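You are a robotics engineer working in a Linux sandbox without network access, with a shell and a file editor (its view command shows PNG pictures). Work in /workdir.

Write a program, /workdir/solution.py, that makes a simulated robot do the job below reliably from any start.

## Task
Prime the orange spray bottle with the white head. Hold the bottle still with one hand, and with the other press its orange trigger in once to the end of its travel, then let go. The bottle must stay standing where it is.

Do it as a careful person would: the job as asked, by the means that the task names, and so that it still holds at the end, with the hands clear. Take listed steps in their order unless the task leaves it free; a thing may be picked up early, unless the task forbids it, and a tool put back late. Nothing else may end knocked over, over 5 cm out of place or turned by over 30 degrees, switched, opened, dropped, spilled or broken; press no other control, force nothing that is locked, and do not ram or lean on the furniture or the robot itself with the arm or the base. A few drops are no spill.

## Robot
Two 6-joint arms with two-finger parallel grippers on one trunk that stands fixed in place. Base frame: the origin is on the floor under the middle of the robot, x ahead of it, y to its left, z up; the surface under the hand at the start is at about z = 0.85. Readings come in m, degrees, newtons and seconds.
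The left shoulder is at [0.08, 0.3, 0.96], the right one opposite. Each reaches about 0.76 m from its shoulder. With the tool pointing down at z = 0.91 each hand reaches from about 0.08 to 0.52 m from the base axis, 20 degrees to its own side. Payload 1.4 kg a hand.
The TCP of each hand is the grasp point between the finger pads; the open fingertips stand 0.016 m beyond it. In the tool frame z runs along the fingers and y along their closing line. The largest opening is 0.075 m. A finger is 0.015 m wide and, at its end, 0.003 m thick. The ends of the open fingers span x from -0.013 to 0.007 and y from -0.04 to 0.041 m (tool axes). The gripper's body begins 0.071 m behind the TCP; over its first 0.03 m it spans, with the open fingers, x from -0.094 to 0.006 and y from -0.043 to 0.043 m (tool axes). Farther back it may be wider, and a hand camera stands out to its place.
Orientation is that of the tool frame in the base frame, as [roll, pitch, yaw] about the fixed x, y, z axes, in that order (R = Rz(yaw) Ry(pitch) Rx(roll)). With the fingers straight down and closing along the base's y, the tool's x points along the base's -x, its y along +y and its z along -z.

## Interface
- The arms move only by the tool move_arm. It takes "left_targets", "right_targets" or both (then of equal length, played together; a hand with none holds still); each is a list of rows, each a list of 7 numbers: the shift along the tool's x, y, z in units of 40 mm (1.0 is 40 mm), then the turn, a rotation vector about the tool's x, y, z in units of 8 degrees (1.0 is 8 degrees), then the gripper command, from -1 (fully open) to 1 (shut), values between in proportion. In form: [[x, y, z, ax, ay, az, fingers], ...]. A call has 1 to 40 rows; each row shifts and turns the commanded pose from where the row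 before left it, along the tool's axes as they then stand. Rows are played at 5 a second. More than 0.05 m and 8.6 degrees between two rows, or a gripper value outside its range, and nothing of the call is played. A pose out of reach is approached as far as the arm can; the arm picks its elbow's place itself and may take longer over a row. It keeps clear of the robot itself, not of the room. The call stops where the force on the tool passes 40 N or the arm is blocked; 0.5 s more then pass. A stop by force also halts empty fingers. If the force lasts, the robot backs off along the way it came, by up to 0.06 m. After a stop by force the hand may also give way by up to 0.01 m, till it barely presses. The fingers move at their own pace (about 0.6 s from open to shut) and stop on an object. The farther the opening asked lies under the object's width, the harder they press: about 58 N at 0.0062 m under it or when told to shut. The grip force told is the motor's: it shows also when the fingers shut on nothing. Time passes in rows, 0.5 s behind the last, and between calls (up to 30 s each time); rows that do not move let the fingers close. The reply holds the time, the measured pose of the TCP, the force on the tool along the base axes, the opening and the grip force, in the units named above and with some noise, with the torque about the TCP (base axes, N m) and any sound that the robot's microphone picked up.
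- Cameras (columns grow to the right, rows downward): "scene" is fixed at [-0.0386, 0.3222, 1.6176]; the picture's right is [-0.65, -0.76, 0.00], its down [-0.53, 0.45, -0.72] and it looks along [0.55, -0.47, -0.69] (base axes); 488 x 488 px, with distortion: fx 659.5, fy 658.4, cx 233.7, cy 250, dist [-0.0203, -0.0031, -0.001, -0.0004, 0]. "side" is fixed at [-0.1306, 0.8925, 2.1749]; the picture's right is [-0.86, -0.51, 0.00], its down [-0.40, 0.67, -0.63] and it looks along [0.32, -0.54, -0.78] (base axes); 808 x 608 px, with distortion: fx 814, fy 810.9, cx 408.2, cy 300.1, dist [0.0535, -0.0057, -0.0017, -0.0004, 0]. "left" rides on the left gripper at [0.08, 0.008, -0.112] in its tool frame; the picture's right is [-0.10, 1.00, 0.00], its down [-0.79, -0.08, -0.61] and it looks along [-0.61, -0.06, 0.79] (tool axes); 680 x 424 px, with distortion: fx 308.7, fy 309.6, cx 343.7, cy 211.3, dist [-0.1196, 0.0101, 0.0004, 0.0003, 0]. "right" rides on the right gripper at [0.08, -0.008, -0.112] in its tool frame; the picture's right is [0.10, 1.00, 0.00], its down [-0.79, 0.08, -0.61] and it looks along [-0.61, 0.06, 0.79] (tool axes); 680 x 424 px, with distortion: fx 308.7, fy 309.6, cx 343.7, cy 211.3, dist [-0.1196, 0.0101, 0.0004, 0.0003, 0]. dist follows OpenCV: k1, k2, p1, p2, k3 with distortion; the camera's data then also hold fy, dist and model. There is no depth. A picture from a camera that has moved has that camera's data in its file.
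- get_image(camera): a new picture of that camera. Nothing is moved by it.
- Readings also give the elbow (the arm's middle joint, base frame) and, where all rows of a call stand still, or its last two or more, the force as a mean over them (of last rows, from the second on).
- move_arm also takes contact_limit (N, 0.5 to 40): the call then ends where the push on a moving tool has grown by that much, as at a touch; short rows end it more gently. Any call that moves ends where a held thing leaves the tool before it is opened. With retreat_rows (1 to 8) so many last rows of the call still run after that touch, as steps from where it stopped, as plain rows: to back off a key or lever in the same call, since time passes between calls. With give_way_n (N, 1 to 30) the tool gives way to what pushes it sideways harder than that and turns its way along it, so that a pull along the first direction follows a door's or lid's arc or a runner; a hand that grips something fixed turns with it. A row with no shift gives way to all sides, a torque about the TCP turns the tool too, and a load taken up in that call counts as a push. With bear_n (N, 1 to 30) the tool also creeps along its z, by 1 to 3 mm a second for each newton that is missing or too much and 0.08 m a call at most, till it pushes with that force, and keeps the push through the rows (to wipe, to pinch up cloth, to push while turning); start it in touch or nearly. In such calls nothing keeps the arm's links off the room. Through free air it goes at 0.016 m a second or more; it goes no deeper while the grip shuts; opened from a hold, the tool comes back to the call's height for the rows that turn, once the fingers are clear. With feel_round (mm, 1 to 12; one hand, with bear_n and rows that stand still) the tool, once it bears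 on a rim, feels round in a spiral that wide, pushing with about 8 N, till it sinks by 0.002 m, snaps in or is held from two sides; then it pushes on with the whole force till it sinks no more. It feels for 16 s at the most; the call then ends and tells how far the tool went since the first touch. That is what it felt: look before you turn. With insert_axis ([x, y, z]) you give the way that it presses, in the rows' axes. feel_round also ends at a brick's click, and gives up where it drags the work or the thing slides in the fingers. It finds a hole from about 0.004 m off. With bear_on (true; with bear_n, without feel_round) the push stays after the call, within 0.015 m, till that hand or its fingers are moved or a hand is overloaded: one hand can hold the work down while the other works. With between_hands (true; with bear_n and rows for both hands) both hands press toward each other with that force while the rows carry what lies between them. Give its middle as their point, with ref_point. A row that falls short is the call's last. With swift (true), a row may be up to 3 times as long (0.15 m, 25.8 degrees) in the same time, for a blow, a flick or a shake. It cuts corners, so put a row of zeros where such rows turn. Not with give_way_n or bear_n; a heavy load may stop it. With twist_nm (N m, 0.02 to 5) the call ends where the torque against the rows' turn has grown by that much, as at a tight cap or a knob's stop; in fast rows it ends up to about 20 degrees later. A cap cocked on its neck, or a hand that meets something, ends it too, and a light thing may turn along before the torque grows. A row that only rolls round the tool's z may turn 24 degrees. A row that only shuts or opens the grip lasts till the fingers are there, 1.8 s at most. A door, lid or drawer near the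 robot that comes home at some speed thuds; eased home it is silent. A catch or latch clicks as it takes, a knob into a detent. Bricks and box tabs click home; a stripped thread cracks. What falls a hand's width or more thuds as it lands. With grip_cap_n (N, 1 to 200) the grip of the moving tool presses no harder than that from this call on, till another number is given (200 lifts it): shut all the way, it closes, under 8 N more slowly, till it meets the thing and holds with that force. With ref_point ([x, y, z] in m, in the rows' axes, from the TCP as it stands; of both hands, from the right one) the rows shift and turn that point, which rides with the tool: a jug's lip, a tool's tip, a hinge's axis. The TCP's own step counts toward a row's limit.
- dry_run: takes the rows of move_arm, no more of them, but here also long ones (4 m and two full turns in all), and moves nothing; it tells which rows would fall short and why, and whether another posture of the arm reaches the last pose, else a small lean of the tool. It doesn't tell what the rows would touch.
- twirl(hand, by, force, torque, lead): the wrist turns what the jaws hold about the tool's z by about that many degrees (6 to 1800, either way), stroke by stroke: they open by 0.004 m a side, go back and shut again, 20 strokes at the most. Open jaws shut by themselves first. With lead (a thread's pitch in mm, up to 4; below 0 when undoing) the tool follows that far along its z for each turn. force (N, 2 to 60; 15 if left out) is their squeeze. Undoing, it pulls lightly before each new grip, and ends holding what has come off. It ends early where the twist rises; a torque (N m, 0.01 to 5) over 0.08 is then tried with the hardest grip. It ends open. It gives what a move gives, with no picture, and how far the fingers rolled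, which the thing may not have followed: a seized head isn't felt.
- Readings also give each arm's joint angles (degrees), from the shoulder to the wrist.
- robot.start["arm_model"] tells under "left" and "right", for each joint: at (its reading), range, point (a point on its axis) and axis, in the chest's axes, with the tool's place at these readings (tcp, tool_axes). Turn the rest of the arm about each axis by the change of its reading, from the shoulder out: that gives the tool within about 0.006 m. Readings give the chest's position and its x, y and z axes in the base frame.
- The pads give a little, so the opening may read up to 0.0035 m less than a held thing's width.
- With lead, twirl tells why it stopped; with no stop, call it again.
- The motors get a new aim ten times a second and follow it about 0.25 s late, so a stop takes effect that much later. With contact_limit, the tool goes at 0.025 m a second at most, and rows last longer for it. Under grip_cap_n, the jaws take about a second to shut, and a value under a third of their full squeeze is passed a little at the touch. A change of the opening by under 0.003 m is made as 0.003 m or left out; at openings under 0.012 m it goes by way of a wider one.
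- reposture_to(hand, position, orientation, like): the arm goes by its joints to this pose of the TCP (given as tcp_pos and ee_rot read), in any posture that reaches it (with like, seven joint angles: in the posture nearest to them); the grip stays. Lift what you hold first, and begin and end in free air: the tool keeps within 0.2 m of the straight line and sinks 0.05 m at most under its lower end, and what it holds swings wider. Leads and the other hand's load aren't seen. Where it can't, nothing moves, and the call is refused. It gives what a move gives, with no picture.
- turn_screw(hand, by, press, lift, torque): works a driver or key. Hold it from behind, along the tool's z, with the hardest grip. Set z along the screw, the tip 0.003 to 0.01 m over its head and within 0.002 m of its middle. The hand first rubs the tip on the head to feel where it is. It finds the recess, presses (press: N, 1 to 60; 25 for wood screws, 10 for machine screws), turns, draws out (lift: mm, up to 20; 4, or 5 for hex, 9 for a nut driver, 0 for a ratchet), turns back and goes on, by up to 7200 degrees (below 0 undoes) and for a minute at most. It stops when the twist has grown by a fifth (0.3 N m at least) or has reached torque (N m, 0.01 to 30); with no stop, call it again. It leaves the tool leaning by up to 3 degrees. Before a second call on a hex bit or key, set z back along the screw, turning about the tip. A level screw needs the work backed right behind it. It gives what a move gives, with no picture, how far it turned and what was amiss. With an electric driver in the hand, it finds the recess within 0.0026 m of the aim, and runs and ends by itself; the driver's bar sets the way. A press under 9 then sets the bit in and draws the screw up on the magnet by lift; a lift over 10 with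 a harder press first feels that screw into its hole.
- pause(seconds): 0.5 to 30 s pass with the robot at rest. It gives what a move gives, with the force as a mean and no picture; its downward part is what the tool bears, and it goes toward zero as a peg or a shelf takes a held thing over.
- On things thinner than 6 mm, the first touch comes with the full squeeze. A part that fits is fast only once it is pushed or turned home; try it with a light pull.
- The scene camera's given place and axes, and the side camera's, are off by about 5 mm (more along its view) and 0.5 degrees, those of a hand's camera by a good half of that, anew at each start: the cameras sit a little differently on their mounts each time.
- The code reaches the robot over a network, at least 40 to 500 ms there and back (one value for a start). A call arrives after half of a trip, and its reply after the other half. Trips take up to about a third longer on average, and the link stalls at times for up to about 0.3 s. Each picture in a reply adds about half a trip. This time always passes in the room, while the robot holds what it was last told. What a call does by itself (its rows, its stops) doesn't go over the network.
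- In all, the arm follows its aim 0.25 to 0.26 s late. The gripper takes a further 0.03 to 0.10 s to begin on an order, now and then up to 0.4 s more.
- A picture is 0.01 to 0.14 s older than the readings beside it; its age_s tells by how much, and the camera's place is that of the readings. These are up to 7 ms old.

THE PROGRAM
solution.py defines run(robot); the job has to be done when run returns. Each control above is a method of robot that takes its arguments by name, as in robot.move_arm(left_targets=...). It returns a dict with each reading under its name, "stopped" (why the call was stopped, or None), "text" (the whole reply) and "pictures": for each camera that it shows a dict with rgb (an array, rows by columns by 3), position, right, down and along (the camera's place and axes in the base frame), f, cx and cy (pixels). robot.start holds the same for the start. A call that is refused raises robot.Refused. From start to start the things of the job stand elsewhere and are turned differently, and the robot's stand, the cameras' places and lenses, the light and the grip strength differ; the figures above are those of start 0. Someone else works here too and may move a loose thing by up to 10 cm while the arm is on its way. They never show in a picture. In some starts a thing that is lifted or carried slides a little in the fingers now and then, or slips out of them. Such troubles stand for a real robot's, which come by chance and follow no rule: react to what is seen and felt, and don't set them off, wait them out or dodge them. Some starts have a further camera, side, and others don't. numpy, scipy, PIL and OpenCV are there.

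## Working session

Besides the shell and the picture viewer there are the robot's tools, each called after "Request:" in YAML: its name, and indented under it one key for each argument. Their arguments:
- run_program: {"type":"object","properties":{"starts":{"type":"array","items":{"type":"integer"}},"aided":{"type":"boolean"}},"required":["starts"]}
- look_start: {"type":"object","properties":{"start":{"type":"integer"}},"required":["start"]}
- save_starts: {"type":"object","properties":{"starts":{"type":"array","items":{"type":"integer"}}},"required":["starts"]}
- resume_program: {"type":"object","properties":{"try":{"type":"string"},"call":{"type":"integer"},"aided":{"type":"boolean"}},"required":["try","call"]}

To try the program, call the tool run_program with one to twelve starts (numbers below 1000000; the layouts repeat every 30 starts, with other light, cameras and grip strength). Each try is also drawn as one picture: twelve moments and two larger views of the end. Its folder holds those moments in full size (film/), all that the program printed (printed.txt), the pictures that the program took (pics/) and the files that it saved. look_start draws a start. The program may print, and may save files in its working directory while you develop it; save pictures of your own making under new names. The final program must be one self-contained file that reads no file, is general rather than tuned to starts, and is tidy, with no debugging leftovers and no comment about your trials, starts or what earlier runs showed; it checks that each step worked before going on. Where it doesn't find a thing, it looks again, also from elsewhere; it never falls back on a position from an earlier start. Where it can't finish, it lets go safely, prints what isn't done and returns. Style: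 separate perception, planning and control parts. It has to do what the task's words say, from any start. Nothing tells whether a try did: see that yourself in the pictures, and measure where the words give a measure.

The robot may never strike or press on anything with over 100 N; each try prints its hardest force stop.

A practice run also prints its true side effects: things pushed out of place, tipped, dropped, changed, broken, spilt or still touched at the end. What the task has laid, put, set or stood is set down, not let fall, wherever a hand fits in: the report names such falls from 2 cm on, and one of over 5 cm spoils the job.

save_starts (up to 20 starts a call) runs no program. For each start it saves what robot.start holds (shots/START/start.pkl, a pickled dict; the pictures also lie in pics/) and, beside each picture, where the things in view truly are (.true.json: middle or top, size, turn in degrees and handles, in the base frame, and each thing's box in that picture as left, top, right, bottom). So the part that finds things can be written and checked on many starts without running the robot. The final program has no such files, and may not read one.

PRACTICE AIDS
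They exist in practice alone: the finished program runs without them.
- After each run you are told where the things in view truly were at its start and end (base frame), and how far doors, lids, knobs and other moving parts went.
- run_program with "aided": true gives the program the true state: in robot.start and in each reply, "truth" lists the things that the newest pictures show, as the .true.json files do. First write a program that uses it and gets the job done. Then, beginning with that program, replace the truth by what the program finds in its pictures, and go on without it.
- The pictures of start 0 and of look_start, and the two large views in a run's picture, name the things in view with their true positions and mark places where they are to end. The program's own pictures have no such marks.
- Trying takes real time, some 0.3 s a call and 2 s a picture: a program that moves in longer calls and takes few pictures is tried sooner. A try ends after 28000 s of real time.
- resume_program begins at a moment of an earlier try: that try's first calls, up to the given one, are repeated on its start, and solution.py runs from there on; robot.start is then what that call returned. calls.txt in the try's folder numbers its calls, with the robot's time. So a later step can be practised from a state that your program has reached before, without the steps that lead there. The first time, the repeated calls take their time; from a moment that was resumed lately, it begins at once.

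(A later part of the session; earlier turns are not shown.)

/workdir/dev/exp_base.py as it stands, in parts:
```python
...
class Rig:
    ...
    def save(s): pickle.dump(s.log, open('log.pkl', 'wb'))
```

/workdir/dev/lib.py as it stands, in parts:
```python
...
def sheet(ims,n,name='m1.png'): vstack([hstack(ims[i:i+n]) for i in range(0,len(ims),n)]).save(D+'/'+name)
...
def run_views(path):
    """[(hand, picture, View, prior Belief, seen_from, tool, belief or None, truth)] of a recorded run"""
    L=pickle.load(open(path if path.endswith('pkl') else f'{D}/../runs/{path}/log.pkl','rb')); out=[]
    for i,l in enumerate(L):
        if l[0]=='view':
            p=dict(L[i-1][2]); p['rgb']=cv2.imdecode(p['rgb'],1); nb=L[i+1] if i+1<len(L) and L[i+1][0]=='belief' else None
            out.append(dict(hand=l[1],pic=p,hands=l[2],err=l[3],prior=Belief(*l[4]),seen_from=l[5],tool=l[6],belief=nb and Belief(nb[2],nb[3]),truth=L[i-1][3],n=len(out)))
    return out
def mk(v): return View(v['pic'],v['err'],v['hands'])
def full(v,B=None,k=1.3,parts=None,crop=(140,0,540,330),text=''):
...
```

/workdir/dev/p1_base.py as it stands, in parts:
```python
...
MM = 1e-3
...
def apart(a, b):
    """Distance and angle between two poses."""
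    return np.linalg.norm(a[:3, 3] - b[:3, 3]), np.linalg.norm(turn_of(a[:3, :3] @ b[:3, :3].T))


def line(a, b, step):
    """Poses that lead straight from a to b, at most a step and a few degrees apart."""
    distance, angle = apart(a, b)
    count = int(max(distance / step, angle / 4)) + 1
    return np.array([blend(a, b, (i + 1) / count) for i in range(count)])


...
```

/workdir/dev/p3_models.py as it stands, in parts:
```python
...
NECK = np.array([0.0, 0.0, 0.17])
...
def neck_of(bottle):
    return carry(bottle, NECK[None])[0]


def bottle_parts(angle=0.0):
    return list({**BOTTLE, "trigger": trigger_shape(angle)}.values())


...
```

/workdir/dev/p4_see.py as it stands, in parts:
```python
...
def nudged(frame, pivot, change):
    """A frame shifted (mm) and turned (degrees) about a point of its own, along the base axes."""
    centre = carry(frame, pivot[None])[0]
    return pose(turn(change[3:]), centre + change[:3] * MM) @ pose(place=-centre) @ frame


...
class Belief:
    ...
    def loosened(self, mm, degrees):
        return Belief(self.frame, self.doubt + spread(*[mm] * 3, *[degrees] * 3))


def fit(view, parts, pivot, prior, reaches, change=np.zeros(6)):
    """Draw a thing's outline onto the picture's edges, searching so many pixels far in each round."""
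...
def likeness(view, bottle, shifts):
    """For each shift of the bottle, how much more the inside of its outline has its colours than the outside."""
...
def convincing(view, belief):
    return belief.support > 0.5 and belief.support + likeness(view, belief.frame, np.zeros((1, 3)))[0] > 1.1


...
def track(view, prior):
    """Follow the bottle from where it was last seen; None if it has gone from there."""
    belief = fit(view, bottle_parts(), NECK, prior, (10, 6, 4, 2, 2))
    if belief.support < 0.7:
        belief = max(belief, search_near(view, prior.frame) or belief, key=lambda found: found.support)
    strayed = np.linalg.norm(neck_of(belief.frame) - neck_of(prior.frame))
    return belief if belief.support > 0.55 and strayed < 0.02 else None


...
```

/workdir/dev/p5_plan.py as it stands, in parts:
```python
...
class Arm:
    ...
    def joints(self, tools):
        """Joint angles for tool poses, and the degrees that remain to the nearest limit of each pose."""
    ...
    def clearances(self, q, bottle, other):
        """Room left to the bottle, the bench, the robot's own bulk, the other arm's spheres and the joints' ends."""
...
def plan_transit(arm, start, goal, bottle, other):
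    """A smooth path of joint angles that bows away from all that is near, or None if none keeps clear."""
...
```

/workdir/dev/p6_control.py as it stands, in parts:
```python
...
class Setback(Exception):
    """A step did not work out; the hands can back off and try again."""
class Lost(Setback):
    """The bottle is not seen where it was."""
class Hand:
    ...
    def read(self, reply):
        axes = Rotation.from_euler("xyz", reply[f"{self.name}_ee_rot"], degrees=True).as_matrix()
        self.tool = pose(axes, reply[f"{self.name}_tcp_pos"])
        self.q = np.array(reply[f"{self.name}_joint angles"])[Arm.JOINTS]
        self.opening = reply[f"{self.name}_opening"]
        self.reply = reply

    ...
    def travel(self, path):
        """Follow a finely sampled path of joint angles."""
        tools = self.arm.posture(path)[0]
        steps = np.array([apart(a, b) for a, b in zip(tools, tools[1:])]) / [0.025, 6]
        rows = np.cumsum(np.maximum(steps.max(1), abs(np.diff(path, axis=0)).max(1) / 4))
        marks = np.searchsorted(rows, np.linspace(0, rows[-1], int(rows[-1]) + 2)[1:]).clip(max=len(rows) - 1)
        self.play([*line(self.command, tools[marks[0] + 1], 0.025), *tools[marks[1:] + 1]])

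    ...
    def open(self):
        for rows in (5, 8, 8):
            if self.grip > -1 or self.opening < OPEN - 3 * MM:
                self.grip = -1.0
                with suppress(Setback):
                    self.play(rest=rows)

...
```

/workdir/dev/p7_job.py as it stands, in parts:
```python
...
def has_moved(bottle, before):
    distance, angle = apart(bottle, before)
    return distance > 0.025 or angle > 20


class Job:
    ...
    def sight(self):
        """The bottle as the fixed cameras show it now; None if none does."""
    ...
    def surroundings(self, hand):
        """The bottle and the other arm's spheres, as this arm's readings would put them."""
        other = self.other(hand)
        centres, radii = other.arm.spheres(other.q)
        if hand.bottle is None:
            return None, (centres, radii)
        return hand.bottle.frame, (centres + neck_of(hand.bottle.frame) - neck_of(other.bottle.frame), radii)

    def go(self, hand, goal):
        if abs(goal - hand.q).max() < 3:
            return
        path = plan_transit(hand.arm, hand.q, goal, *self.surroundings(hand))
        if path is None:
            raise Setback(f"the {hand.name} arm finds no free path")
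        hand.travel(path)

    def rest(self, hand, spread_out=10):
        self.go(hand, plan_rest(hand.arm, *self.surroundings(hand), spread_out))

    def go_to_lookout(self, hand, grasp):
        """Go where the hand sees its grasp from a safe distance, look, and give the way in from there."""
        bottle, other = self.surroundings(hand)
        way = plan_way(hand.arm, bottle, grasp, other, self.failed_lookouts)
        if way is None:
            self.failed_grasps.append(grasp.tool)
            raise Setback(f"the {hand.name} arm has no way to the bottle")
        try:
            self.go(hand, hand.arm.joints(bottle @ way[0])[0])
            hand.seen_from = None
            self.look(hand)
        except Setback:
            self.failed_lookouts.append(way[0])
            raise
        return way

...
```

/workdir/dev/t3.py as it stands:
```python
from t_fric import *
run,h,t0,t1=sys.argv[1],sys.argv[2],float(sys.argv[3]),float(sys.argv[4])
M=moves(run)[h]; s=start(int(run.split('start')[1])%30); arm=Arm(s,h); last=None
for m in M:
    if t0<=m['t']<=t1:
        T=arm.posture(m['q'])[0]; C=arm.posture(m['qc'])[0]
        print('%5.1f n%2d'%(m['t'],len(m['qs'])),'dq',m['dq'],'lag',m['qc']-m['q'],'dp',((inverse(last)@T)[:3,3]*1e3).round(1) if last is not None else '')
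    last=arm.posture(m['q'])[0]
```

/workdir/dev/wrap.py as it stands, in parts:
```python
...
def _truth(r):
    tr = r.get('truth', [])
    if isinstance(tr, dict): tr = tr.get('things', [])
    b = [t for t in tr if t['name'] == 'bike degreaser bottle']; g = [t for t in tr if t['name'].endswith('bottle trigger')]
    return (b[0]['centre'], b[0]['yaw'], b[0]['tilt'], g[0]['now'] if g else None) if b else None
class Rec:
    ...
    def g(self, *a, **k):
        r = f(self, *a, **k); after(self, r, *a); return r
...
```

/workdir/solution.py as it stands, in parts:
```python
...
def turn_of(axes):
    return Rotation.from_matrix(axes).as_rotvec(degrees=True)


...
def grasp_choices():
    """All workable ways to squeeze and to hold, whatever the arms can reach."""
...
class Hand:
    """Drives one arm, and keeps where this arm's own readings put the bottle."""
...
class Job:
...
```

```bash
cd /workdir/dev; python t3.py 012_start29 right 45 110; python t3.py 012_start14 right 40 70;  grep -h TRUTH ../runs/012_*/detail.txt
```

```text
 57.9 n10 dq [ -0.79  12.7   -5.1  -13.41  -2.35   1.14] lag [-0.22  0.95 -1.06 -0.4  -0.56  0.36] dp [ 20.5 -13.9  65. ]
 60.0 n 6 dq [ 0.86  8.66 -6.48 -8.12  0.68  1.66] lag [ 0.17  0.8  -0.67 -0.67  0.23  0.36] dp [ 3.5 -0.2 39.7]
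 62.0 n 5 dq [ 1.06  7.08 -5.2  -7.31  1.54  1.45] lag [ 0.29  0.87 -0.36 -1.14  0.63  0.28] dp [ 7.2  3.2 28.4]
 63.7 n 4 dq [ 0.53  4.49 -7.9   3.19  0.83  0.11] lag [ 0.22  1.26 -1.    0.14  0.26  0.35] dp [ 0.7  1.  16.3]
 65.4 n 4 dq [ 0.35  5.31 -9.61  3.75  0.25  0.17] lag [ 0.2   1.28 -1.49  0.77  0.44  0.35] dp [-0.4  0.8 16.2]
 66.9 n 3 dq [  0.25   6.68 -13.74   6.76   0.15   0.01] lag [0.2  0.38 0.64 0.06 0.55 0.36] dp [-4.7 -0.  14.9]
 67.9 n 2 dq [ 0.19 -0.42  1.71 -0.95  1.08  0.21] lag [ 0.15 -1.09  0.94 -0.71  0.2   0.15] dp [ 5.3 -0.4 -0.6]
 69.0 n 2 dq [-0.    0.25 -1.32  1.47 -0.    0.02] lag [ 0.15 -1.31  0.1  -0.42  0.2   0.14] dp [-2.  0.  0.]
 70.2 n 2 dq [-0.01 -0.51  0.57 -0.56 -0.   -0.37] lag [ 0.2  -1.2   0.84 -1.2   0.24 -0.43] dp [-4.  -0.3 -0.6]
 73.9 n 8 dq [-0.06 -0.2   0.62 -0.66  0.56 -1.4 ] lag [ 0.27 -1.    0.21 -0.54 -0.32  0.97] dp [-0.  -3.5 -0.3]
 76.6 n 5 dq [ 0.28 -0.12  0.36 -0.25 -0.32 -0.05] lag [-0.01 -0.88 -0.14 -0.29  0.    1.02] dp [0.4 4.5 0.3]
 77.8 n 3 dq [-0.7  -5.19 12.46 -6.85 -1.53  1.54] lag [-0.09 -1.4   0.45 -0.33 -0.36  0.42] dp [ 12.3  -1.  -13.6]
 78.8 n 2 dq [ 0.01  0.09 -1.49  1.8  -0.09 -0.  ] lag [-0.1  -1.72 -0.01  0.03 -0.27  0.42] dp [-4.1  0.3  0.5]
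 80.1 n 3 dq [-0.21 -5.67 10.31 -4.32 -0.11  0.27] lag [-0.32 -1.17  0.72 -0.65 -0.57  0.14] dp [ -0.5   1.2 -16.6]
 81.3 n 3 dq [-0.8  -4.82  8.4  -3.28 -1.01 -0.01] lag [-0.12 -0.94  0.23 -0.46 -0.17  0.11] dp [ -0.9  -3.6 -18. ]
 82.8 n 4 dq [-0.54 -7.41  5.37  7.16 -0.52 -1.84] lag [-0.11 -0.8   0.37  0.34 -0.25 -0.36] dp [-12.4  -0.3 -27.3]
 84.4 n 5 dq [-0.63 -8.48  7.89  6.4  -0.56 -1.61] lag [-0.37 -0.79  0.3   0.48 -0.37 -0.24] dp [ -0.3   2.1 -38.5]
 86.6 n 8 dq [  0.22 -12.51   3.51  15.3    1.36  -1.52] lag [ 0.18 -0.83  0.07  0.32  0.47 -0.05] dp [-30.7  10.9 -63.4]
101.5 n23 dq [-51.29 -44.06  20.82  46.44  12.13   4.43] lag [-0.43 -0.23  0.28  0.75  0.12  0.12] dp [ 120.  -180.7 -429.9]
 40.6 n 9 dq [  1.62  13.22  -6.9  -14.95  -2.25   0.84] lag [ 0.13  0.74 -0.4  -1.19 -0.45  0.39] dp [13.1 -5.6 58.3]
 43.0 n 8 dq [  2.18  11.07 -11.28  -8.79   1.87   4.08] lag [ 0.23  0.95 -0.74 -0.66  0.37  0.25] dp [-4.1 -3.7 48.3]
 45.0 n 6 dq [  1.62   9.21 -10.88  -4.21   2.89   1.99] lag [ 0.21  1.03 -1.19 -0.31  0.17  0.38] dp [ 5.5 -3.9 33.6]
 46.6 n 4 dq [  0.88   4.96 -11.73   7.86   0.5   -0.74] lag [ 0.26  0.67 -0.53  0.69  0.62 -0.23] dp [-1.4 -1.2 22.1]
 51.1 n 8 dq [ 0.05  0.11 -0.39  0.49  0.33 -0.27] lag [ 0.21  0.55 -0.14  0.2   0.29  0.04] dp [ 0.2 -0.8  0.6]
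      TRUTH t=0.0 ([0.621, 0.189, 0.962], -121.0, 0, -0.0)
      TRUTH t=51.1 ([0.622, 0.189, 0.962], -121.0, 0, -0.0)
      TRUTH t=65.2 ([0.622, 0.189, 0.962], -121.0, 0, 20.0)
      TRUTH t=67.3 ([0.622, 0.189, 0.962], -121.0, 0, -0.0)
      TRUTH t=0.0 ([0.56, 0.257, 0.962], 49.0, 0, -0.0)
      TRUTH t=75.3 ([0.56, 0.257, 0.962], 48.0, 0, -0.0)
      TRUTH t=82.8 ([0.559, 0.257, 0.963], 49.0, 0, 20.0)
      TRUTH t=85.9 ([0.56, 0.257, 0.962], 49.0, 0, -0.0)
      TRUTH t=0.0 ([0.576, 0.24, 0.962], -33.0, 0, -0.0)
      TRUTH t=55.0 ([0.576, 0.24, 0.963], -33.0, 0, -0.0)
      TRUTH t=73.9 ([0.576, 0.24, 0.963], -33.0, 0, 20.0)
      TRUTH t=76.6 ([0.577, 0.24, 0.962], -33.0, 0, -0.0)
      TRUTH t=88.7 ([0.576, 0.239, 0.962], -33.0, 0, -0.0)
      TRUTH t=0.0 ([0.495, -0.041, 0.962], -27.0, 0, -0.0)
      TRUTH t=56.4 ([0.496, -0.041, 0.962], -28.0, 0, -0.0)
      TRUTH t=72.3 ([0.495, -0.042, 0.963], -28.0, 0, 20.0)
      TRUTH t=74.7 ([0.496, -0.042, 0.962], -28.0, 0, -0.0)
```

```bash
cd /workdir/dev; grep look ../runs/011_start26/detail.txt | cut -c1-170; python - <<'E'
from lib import *
V=run_views('011_start26')
print(len(V))
ims=[full(v,k=1.15,crop=(120,0,560,340)) for v in V[8:14]]
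sheet(ims,3)
E
```

```text
 30.4 look left  sup 0.90 like 0.77  d [ 6.2 -6.2  7. ] [-1.9  3.6 -1. ]  sd [0.2 0.7 0.5 0.6] | hd-103 p 23 r-175 at [ 35.6 113.8 208.7]
 37.2 look right sup 0.93 like 0.68  d [ 1.5 18.9  9.3] [ 6.1 -0.9  1.2]  sd [2.7 1.4 0.8 0.8] | hd  -5 p 30 r  -7 at [-131.1   -7.2  263.6]
 37.2 look left  sup 0.90 like 0.77  d [0.1 0.  0.1] [0.1 0.1 0. ]  sd [0.2 0.6 0.4 0.5] | hd-103 p 23 r-175 at [ 35.6 113.8 208.4]
 40.5 look right sup 0.83 like 0.64  d [-1.6 -6.9  4.4] [-0.2 -0.3  0.2]  sd [1.5 0.7 0.3 0.8] | hd  -1 p 22 r  -0 at [-82.1   6.9 241.8]
 42.6 look right sup 0.90 like 0.64  d [-1.1 -4.7  2.8] [-0.7 -1.1  0.6]  sd [1.  0.4 0.3 0.6] | hd  -0 p 16 r   1 at [-40.4   5.1 225.1]
 44.4 look right sup 0.90 like 0.49  d [-0.2 -3.6  0.9] [-0.2 -0.8 -0.1]  sd [0.7 0.3 0.4 0.5] | hd   0 p 11 r  -0 at [-10.    5.1 211.4]
 47.5 look right sup 0.90 like 0.58  d [ 0.4 -0.3  1.7] [ 0.1 -0.3  0.2]  sd [0.6 0.3 0.3 0.4] | hd  -0 p 10 r  -0 at [-11.   -0.6 210.9]
 50.0 look right sup 0.84 like 0.52  d [-0.6 -1.2 -1.3] [-0.3 -0.2  0. ]  sd [0.5 0.2 0.3 0.4] | hd  -0 p 10 r   0 at [  7.4   0.5 211. ]
 54.5 look left  sup 0.87 like 0.82  d [ 0.1 -0.2 -1. ] [ 0.2  0.1 -0.7]  sd [0.2 0.9 0.7 0.7] | hd-103 p 23 r-175 at [ 34.  114.6 209.2]
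 56.7 look left  sup 0.91 like 0.77  d [1.  1.3 0.6] [ 0.3 -0.1  0.6]  sd [0.2 0.7 0.6 0.6] | hd-111 p 23 r 179 at [ 38.1  74.9 192.2]
 59.3 look left  sup 0.75 like 0.75  d [-0.8  1.3 -0.6] [-1.3 -0.2 -0.6]  sd [0.2 0.6 0.7 0.6] | hd-113 p 28 r 179 at [ 32.6  45.  192.2]
 60.8 look left  sup 0.58 like 0.78  d [ 0.1  0.7 -2.1] [-0.   0.3 -2.1]  sd [0.2 0.5 0.8 0.6] | hd-114 p 30 r-180 at [ 26.9  24.7 185. ]
 63.2 look left  sup 0.68 like 0.70  d [0.7 0.5 0.8] [1.4 0.4 1.8]  sd [0.2 0.4 0.9 0.6] | hd-117 p 30 r-179 at [ 21.9  11.8 174.7]
 66.3 look left  sup 0.71 like 0.74  d [ 0.1  1.5 -0.3] [ 0.4 -0.3  0.3]  sd [0.2 0.3 0.7 0.5] | hd-116 p 29 r 180 at [ 15.5  -2.5 165.4]
 68.3 look left  sup 0.83 like 0.77  d [ 0.2  0.  -1. ] [ 0.3 -0.1 -0.2]  sd [0.2 0.3 0.6 0.4] | hd-116 p 29 r 179 at [ 11.7 -10.4 160.7]
 90.7 look left  sup 0.89 like 0.80  d [-0.6 -1.8  3.2] [-0.3 -0.1  1.5]  sd [0.2 0.7 0.5 0.6] | hd-104 p 22 r-175 at [ 34.8 107.9 214.5]
17
```

View /workdir/dev/m1.png

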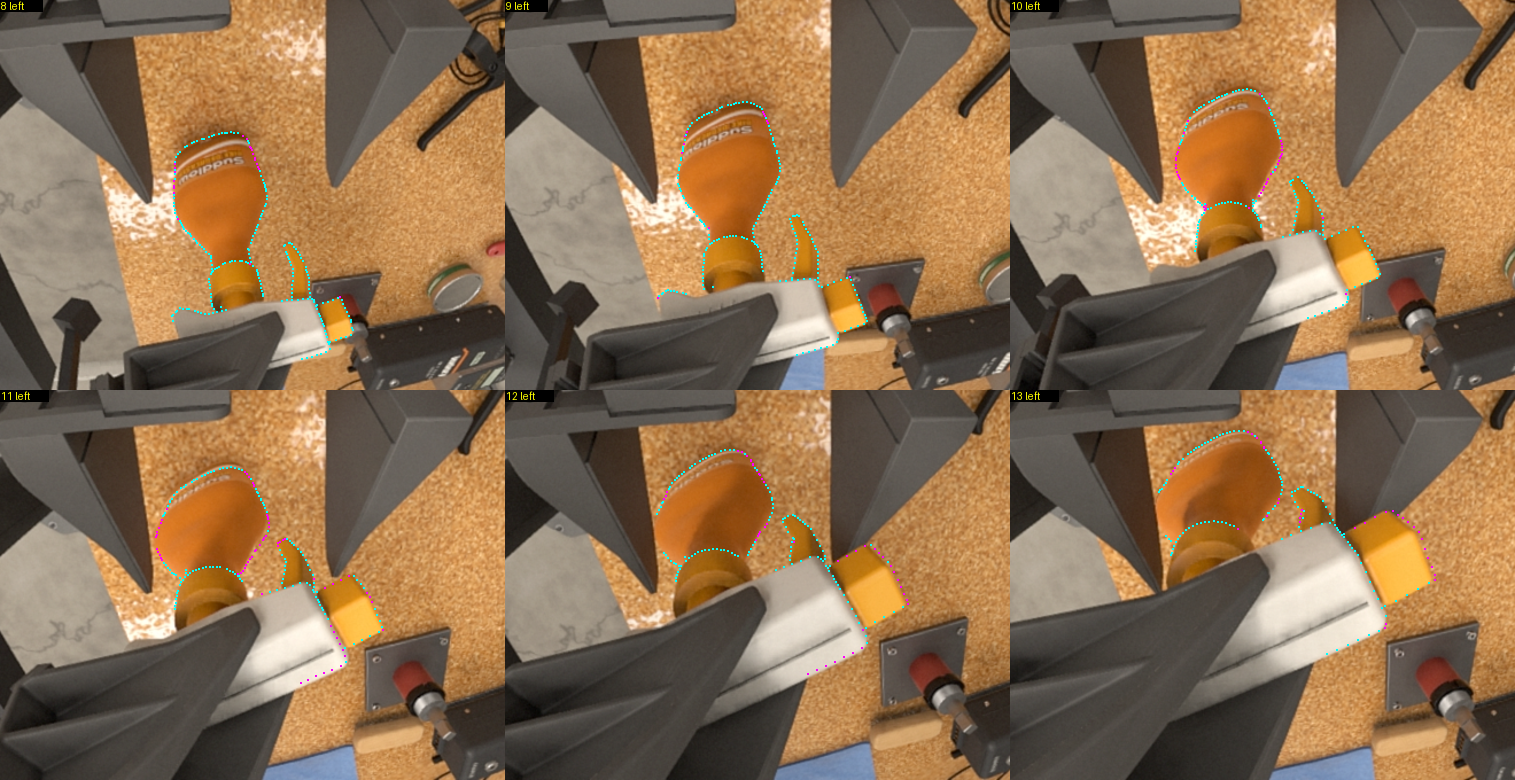

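```bash
cd /workdir/dev; cat t_false.py; cat > t_false2.py <<'E'
from lib import *
from multiprocessing import Pool
np.set_printoptions(suppress=True,linewidth=200,precision=2)
def one(run):
    rng=np.random.default_rng(1); out=[]
    for v in run_views(run):
        if v['belief'] is None or v['seen_from'] is None: continue
        view=mk(v); B=v['belief'].frame
        d,a=apart(v['tool'],v['seen_from']); pr=v['prior'].loosened(1.5+70*d+.1*a,.5+20*d)
        def go(prior):
            b=fit(view,bottle_parts(),NECK,prior,(10,6,4,2,2))
            return b.support,likeness(view,b.frame,np.zeros((1,3)))[0],np.linalg.norm(neck_of(b.frame)-neck_of(B))*1e3,apart(b.frame,B)[1]
        out.append((1,*go(pr)))
        for k in range(4):
            r=rng.uniform(.008,.1) if k else rng.uniform(.008,.025); th=rng.uniform(0,6.3)
            out.append((0,*go(Belief(nudged(pr.frame,NECK,np.r_[r*1e3*np.cos(th),r*1e3*np.sin(th),0,0,0,rng.normal(0,12)]),pr.doubt))))
    return out
if __name__=='__main__':
    runs=[os.path.basename(r) for r in sorted(glob.glob('../runs/01[012]_*'))]
    with Pool(2) as p: R=np.array(sum(p.map(one,runs),[]))
    np.save('false2.npy',R)
    im=Image.new('RGB',(700,700),'white'); d=ImageDraw.Draw(im)
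    for x in np.arange(0,1.01,.1): d.line([x*600+50,50,x*600+50,650],fill=(220,)*3); d.line([50,650-x*600,650,650-x*600],fill=(220,)*3); d.text((x*600+45,655),'%.1f'%x,fill=0); d.text((20,645-x*600),'%.1f'%(x*1.2-.2),fill=0)
    for t,s,l,e,a in R:
        c='green' if t else ('blue' if e<4 and a<6 else 'orange' if e<10 else 'red'); x,y=s*600+50,650-(l+.2)/1.2*600; d.ellipse([x-2,y-2,x+2,y+2],fill=c)
    im.save('m1.png')
E
OMP_NUM_THREADS=1 python t_false2.py
```

```text
from lib import *
np.set_printoptions(suppress=True,linewidth=200,precision=2)
rng=np.random.default_rng(0); R=[]
for run in sorted(glob.glob('../runs/00[89]_*')):
    run=os.path.basename(run)
    for v in run_views(run):
        if v['belief'] is None or v['seen_from'] is None: continue
        view=mk(v); B=v['belief'].frame
        for k in range(3):
            a=rng.uniform(0,7); r=rng.uniform(15,100); ch=np.r_[r*np.cos(a),r*np.sin(a),0,0,0,rng.uniform(-30,30)*rng.integers(2)]
            G=nudged(B,NECK,ch)
            if carry(inverse(v['tool']),neck_of(G)[None])[0,2]<0: continue
            b=fit(view,bottle_parts(),NECK,Belief(G,v['prior'].doubt).loosened(5,1.5),(10,6,4,2,2))
            e=np.linalg.norm(neck_of(b.frame)-neck_of(B))*1e3; ea=apart(b.frame,B)[1]
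            R.append((b.support,likeness(view,b.frame,np.zeros((1,3)))[0],e,ea,np.linalg.norm(neck_of(b.frame)-neck_of(G))*1e3,np.linalg.norm(view.eye-neck_of(B))*1e3))
R=np.array(R); wrong=R[(R[:,2]>6)|(R[:,3]>8)]
print(len(R),len(wrong)); print(np.percentile(wrong[:,0],[50,90,95,99,100])); print(wrong[np.argsort(-wrong[:,0])[:25]])
```

View /workdir/dev/m1.png

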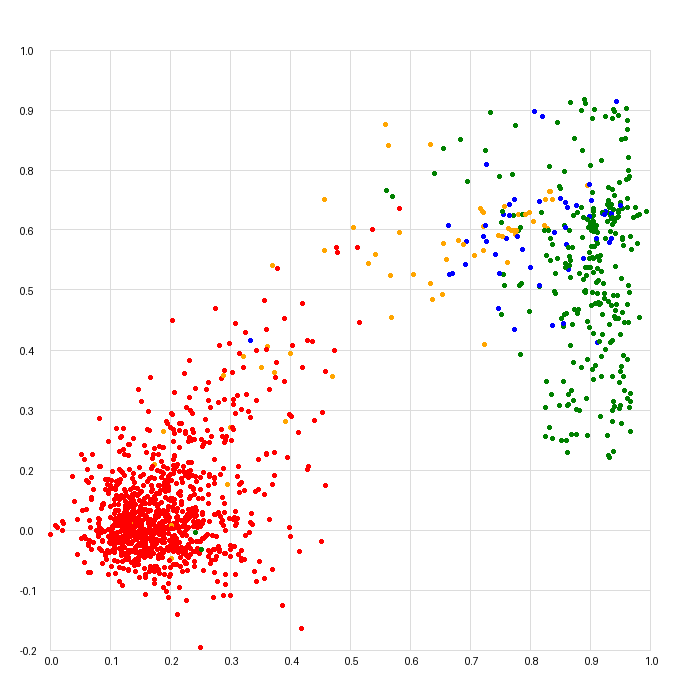

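```bash
cd /workdir/dev; for r in ../runs/01[012]_*; do awk -v r=$r '/look/{ if (match($0,/d \[[^]]*\]/)) { s=substr($0,RSTART+3,RLENGTH-4); n=split(s,a," "); d=sqrt(a[1]^2+a[2]^2+a[3]^2); seen[$3]++; if (d>9 && seen[$3]>1) print r, substr($0,1,150) } }' $r/detail.txt; done
```

```text
../runs/010_start16  92.0 look left  sup 0.98 like 0.74  d [-0.7 10.   8.3] [-1.1 -0.2 -0.4]  sd [1.1 0.8 0.4 1.7] | hd  94 p 23 r   0 at [  10.7 -162.2  177.8]
../runs/010_start18  93.4 look right sup 0.79 like 0.53  d [ 5.9  2.6 -7.3] [-1.3 -0.5  0.8]  sd [1.3 1.7 0.4 1.8] | hd 102 p 13 r  -2 at [  44.2 -161.   203.3]
../runs/011_start25 119.2 look left  sup 0.90 like 0.67  d [-14.9   5.   -4.1] [-3.5  1.8  0.5]  sd [1.  1.4 0.4 1.9] | hd  90 p 20 r  -4 at [  15.7 -163.   185.6]
../runs/011_start27  94.0 look left  sup 0.90 like 0.72  d [-5.5  1.1 -8.3] [-1.9  1.3 -1.5]  sd [1.2 1.3 0.3 1.7] | hd  83 p 20 r  -6 at [ -14.7 -158.8  199. ]
../runs/011_start28  90.2 look left  sup 0.89 like 0.67  d [ 7.6 -0.2 -7.1] [ 1.5 -0.9  0.6]  sd [0.4 1.7 0.3 1.7] | hd-100 p 19 r  -1 at [ 42.8 160.9 209.3]
../runs/011_start29 121.3 look right sup 0.77 like 0.67  d [-4.9  1.9 -9.3] [2.  0.2 0.3]  sd [1.3 1.7 0.3 2.2] | hd -92 p 17 r  -0 at [ 31.5 169.8 217. ]
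../runs/012_start29  95.4 look right sup 0.79 like 0.67  d [ -4.8   5.1 -10.4] [2.  0.  0.1]  sd [1.3 1.7 0.3 2.1] | hd -92 p 16 r  -0 at [ 34.1 167.5 205.9]
../runs/012_start4  92.8 look right sup 0.95 like 0.69  d [-10.1  -5.9   1.1] [1.6 0.4 0. ]  sd [0.7 1.3 0.4 1.7] | hd -91 p 22 r   5 at [ 21.7 146.5 187.6]
```

```bash
cd /workdir/dev; cp p7_job.py old/p7_job_v3.py; cp p4_see.py old/p4_see_v3.py; python - <<'E'
s=open('p4_see.py').read()
s=s.replace('''    return belief.support > 0.5 and belief.support + likeness''','''    return belief.support > 0.45 and belief.support + likeness''')
s=s.replace('''    strayed = np.linalg.norm(neck_of(belief.frame) - neck_of(prior.frame))
    return belief if belief.support > 0.55 and strayed < 0.02 else None
''','''    strayed = np.linalg.norm(neck_of(belief.frame) - neck_of(prior.frame)) / MM
    seen = belief.support > 0.6 or convincing(view, belief)
    return belief if seen and strayed < 15 + 2 * np.sqrt(prior.doubt[0, 0]) else None
''')
open('p4_see.py','w').write(s)
s=open('p7_job.py').read()
a=s.index('    def go(self, hand, goal):'); b=s.index('    def rest(self')
s=s[:a]+'''    def path(self, hand, goal):
        path = plan_transit(hand.arm, hand.q, goal, *self.surroundings(hand))
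        if path is None:
            raise Setback(f"the {hand.name} arm finds no free path")
        return path

    def go(self, hand, goal):
        if abs(goal - hand.q).max() > 3:
            hand.travel(self.path(hand, goal))

    def approach(self, hand, goal):
        """Go to joint angles near the bottle, making sure on the way that it still stands where it was seen."""
        path = self.path(hand, goal)
        near = np.argmax(hand.arm.clearances(path, *self.surroundings(hand))[:, 0] < 0.12)
        if near > 1:
            hand.travel(path[:near])
        belief = self.sight()
        if belief is not None and has_moved(belief.frame, self.stand):
            raise Lost("the bottle has been moved")
        hand.travel(path[max(near - 1, 0):])

'''+s[b:]
s=s.replace("self.go(hand, hand.arm.joints(bottle @ way[0])[0])","self.approach(hand, hand.arm.joints(bottle @ way[0])[0])")
open('p7_job.py','w').write(s)
E
sed -n 1,200p t_paths.py
```

```text
from lib import *
np.set_printoptions(precision=0,suppress=True,linewidth=200)
for i in [int(a) for a in sys.argv[1:]] or range(30):
    s=start(i); B=truth(i); arms={h:Arm(s,h) for h in HANDS}; q={h:np.array(s[h+'_joint angles'])[Arm.JOINTS] for h in HANDS}
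    T=[t for c in('scene','side') for t in json.load(open(f'../shots/{i}/pics/000_{c}.true.json'))['things'] if 'degreaser' not in t['name']]
    tops=np.array([[*t['centre'][:2],t.get('top_z') or t['foot_top_z'][1]] for t in T if 'top_z' in t or 'foot_top_z' in t])
    Bs={h:B for h in HANDS}; P=plan_grasps(arms,Bs); o='%2d %.2f %-5s %s'%(i,P.cost(arms,Bs,()),P.squeezer,desc(P.squeeze.tool)[:18])+' | '+desc(P.hold.tool)[:18]
    oth=lambda h: (lambda o:arms[o].spheres(q[o]))(HANDS[h=='left']); mins=[]; cl=[]
    def clutter(h,qq):
        c,r=arms[h].spheres(qq); cl.append((np.linalg.norm(c[...,None,:]-tops,axis=-1).min(-1)-r).min())
    def go(h,g,tag):
        p=plan_transit(arms[h],q[h],g,B,oth(h))
        if p is None: print('    ',tag,'NONE',arms[h].clearances(np.array([q[h],g]),B,oth(h))*1e3)
        else: mins.append(arms[h].clearances(p,B,oth(h)).min(0)*1e3); clutter(h,p)
        q[h]=g
    go(P.holder,plan_rest(arms[P.holder],B,oth(P.holder),10),'rest ')
    for h,g in((P.squeezer,P.squeeze),(P.holder,P.hold)):
        w=plan_way(arms[h],B,g,oth(h),()); go(h,arms[h].joints(B@w[0])[0],'look'); clutter(h,arms[h].joints(B@np.array(w+[g.tool]))[0])
    print(o,'| look',desc(w[0]),np.min(mins,0),'clutter %.0f'%(min(cl)*1e3),flush=True)
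```

```bash
cd /workdir/dev; sed -i 's/return distance > 0.025 or angle > 20/return distance > 0.035 or angle > 20/' p7_job.py; cat t_global.py; OMP_NUM_THREADS=1 python t_global.py 2>&1 | tail -45 | cut -c1-200
```

```text
from lib import *
R=[]
for i in range(40):
    s=start(i); B=truth(i); o='%2d'%i
    for c in('scene','side'):
        t0=time.time(); v=View(s['pictures'][c]); b=search_bench(v)
        if b is None: o+=' | none'; print(i,c,'none'); continue
        r=[likeness(v,b.frame,np.zeros((1,3)))[0],b.support,*((b.frame-B)[:2,3]*1e3),turn_of(B[:3,:3].T@b.frame[:3,:3])[2],time.time()-t0]; R.append([c=='side']+r)
        if r[0]<.55 or r[1]<.65 or np.hypot(r[2],r[3])>22 or abs(r[4])>4: print(i,c,np.round(r,2),flush=True)
R=np.array(R); np.set_printoptions(precision=2,suppress=True)
for k in(0,1): print(R[R[:,0]==k,1:].mean(0),R[R[:,0]==k,1:].std(0))
3 scene [ 0.63  0.62  2.32 18.54 -0.21  1.06]
5 side [ 0.7   0.9  -9.47 26.91  0.23  1.13]
15 side [ 0.68  0.54 -2.79 -1.92  9.72  1.29]
16 scene [ 0.74  0.51 -7.78 16.2   0.45  1.16]
22 scene [  0.73   0.72 -19.55  12.14   0.     1.2 ]
27 side none
30 scene [0.74 0.64 0.99 3.82 0.82 1.26]
30 side none
[ 0.76  0.85 -0.11  2.68 -0.07  1.19] [0.07 0.11 7.34 8.19 0.7  0.09]
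[ 0.76  0.88 -1.77  1.31 -0.01  1.31] [0.07 0.08 4.5  6.29 1.72 0.12]
```

```bash
cd /workdir/dev; cat > faults.py <<'E'
# ---- fault injection
_run1 = run
def run(robot):
    c = _truth(robot.start)[0]; fault = min(FAULTS.items(), key=lambda kv: np.hypot(kv[0][0] - c[0], kv[0][1] - c[1]))[1]
    print('FAULT', fault); kind = fault[0]; n = dict(sight=0, look=0)
    sight, look = Job.sight, Job.look
    if kind == 'moved':      # (kind, sightings that are wrong, dx, dy, dyaw)
        def s(self):
            b = sight(self); n['sight'] += 1
            return Belief(nudged(b.frame, NECK, np.r_[fault[2], fault[3], 0, 0, 0, fault[4]]), b.doubt) if b and n['sight'] <= fault[1] else b
        Job.sight = s
    if kind == 'blind': Job.sight = lambda self: None
    if kind == 'lost':       # (kind, role, length of the way back)
        def l(self, hand):
            if hand is getattr(self, fault[1]) and len(hand.way_back) == fault[2] and n['look'] < fault[3]:
                n['look'] += 1; raise Lost('injected')
            return look(self, hand)
        Job.look = l
    if kind == 'noclick': Hand.heard = lambda s, x: False
    if kind == 'skew':
        sq, ho = grasp_choices(); ho[:] = [g for g in ho if abs(turn_of(g.drag[:3, :3])[2]) >= fault[1] - .1]
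    _run1(robot)
E
cat > build.sh <<'E'
#!/bin/bash
# build.sh [final | "{layout: fault, ...}"]
cd /workdir/dev
python - "$@" <<'P'
import glob,sys,json
s='\n\n\n'.join(open(f).read().strip('\n') for f in sorted(glob.glob('p[0-9]_*.py')))+'\n'
if 'final' not in sys.argv: s+=open('wrap.py').read()
if sys.argv[1:] and 'final' not in sys.argv:
    c=lambda i:tuple([t for t in json.load(open(f'../shots/{i}/pics/000_scene.true.json'))['things'] if t['name'].endswith('degreaser bottle')][0]['centre'][:2])
    s+='FAULTS = %r\n'%{c(i):f for i,f in eval(sys.argv[1]).items()}+open('faults.py').read()
open('../solution.py','w').write(s)
P
E
./build.sh "{0:('moved',1,60,-70,15),1:('moved',2,-50,60,-10),2:('blind',),3:('lost','holder',3,1),5:('lost','squeezer',5,1),6:('noclick',)}"; tail -25 ../solution.py | head -3
```

```text
    plain = lambda l: tuple((x.frame, x.doubt) if isinstance(x, Belief) else x for x in l)
    pickle.dump([plain(l) for l in LOG], open('log.pkl', 'wb'))
FAULTS = {(0.475, 0.043): ('moved', 1, 60, -70, 15), (0.522, -0.199): ('moved', 2, -50, 60, -10), (0.495, -0.153): ('blind',), (0.441, 0.163): ('lost', 'holder', 3, 1), (0.434, 0.177): ('lost', 'squeezer', 5, 1), (0.45, 0.018): ('noclick',)}
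```

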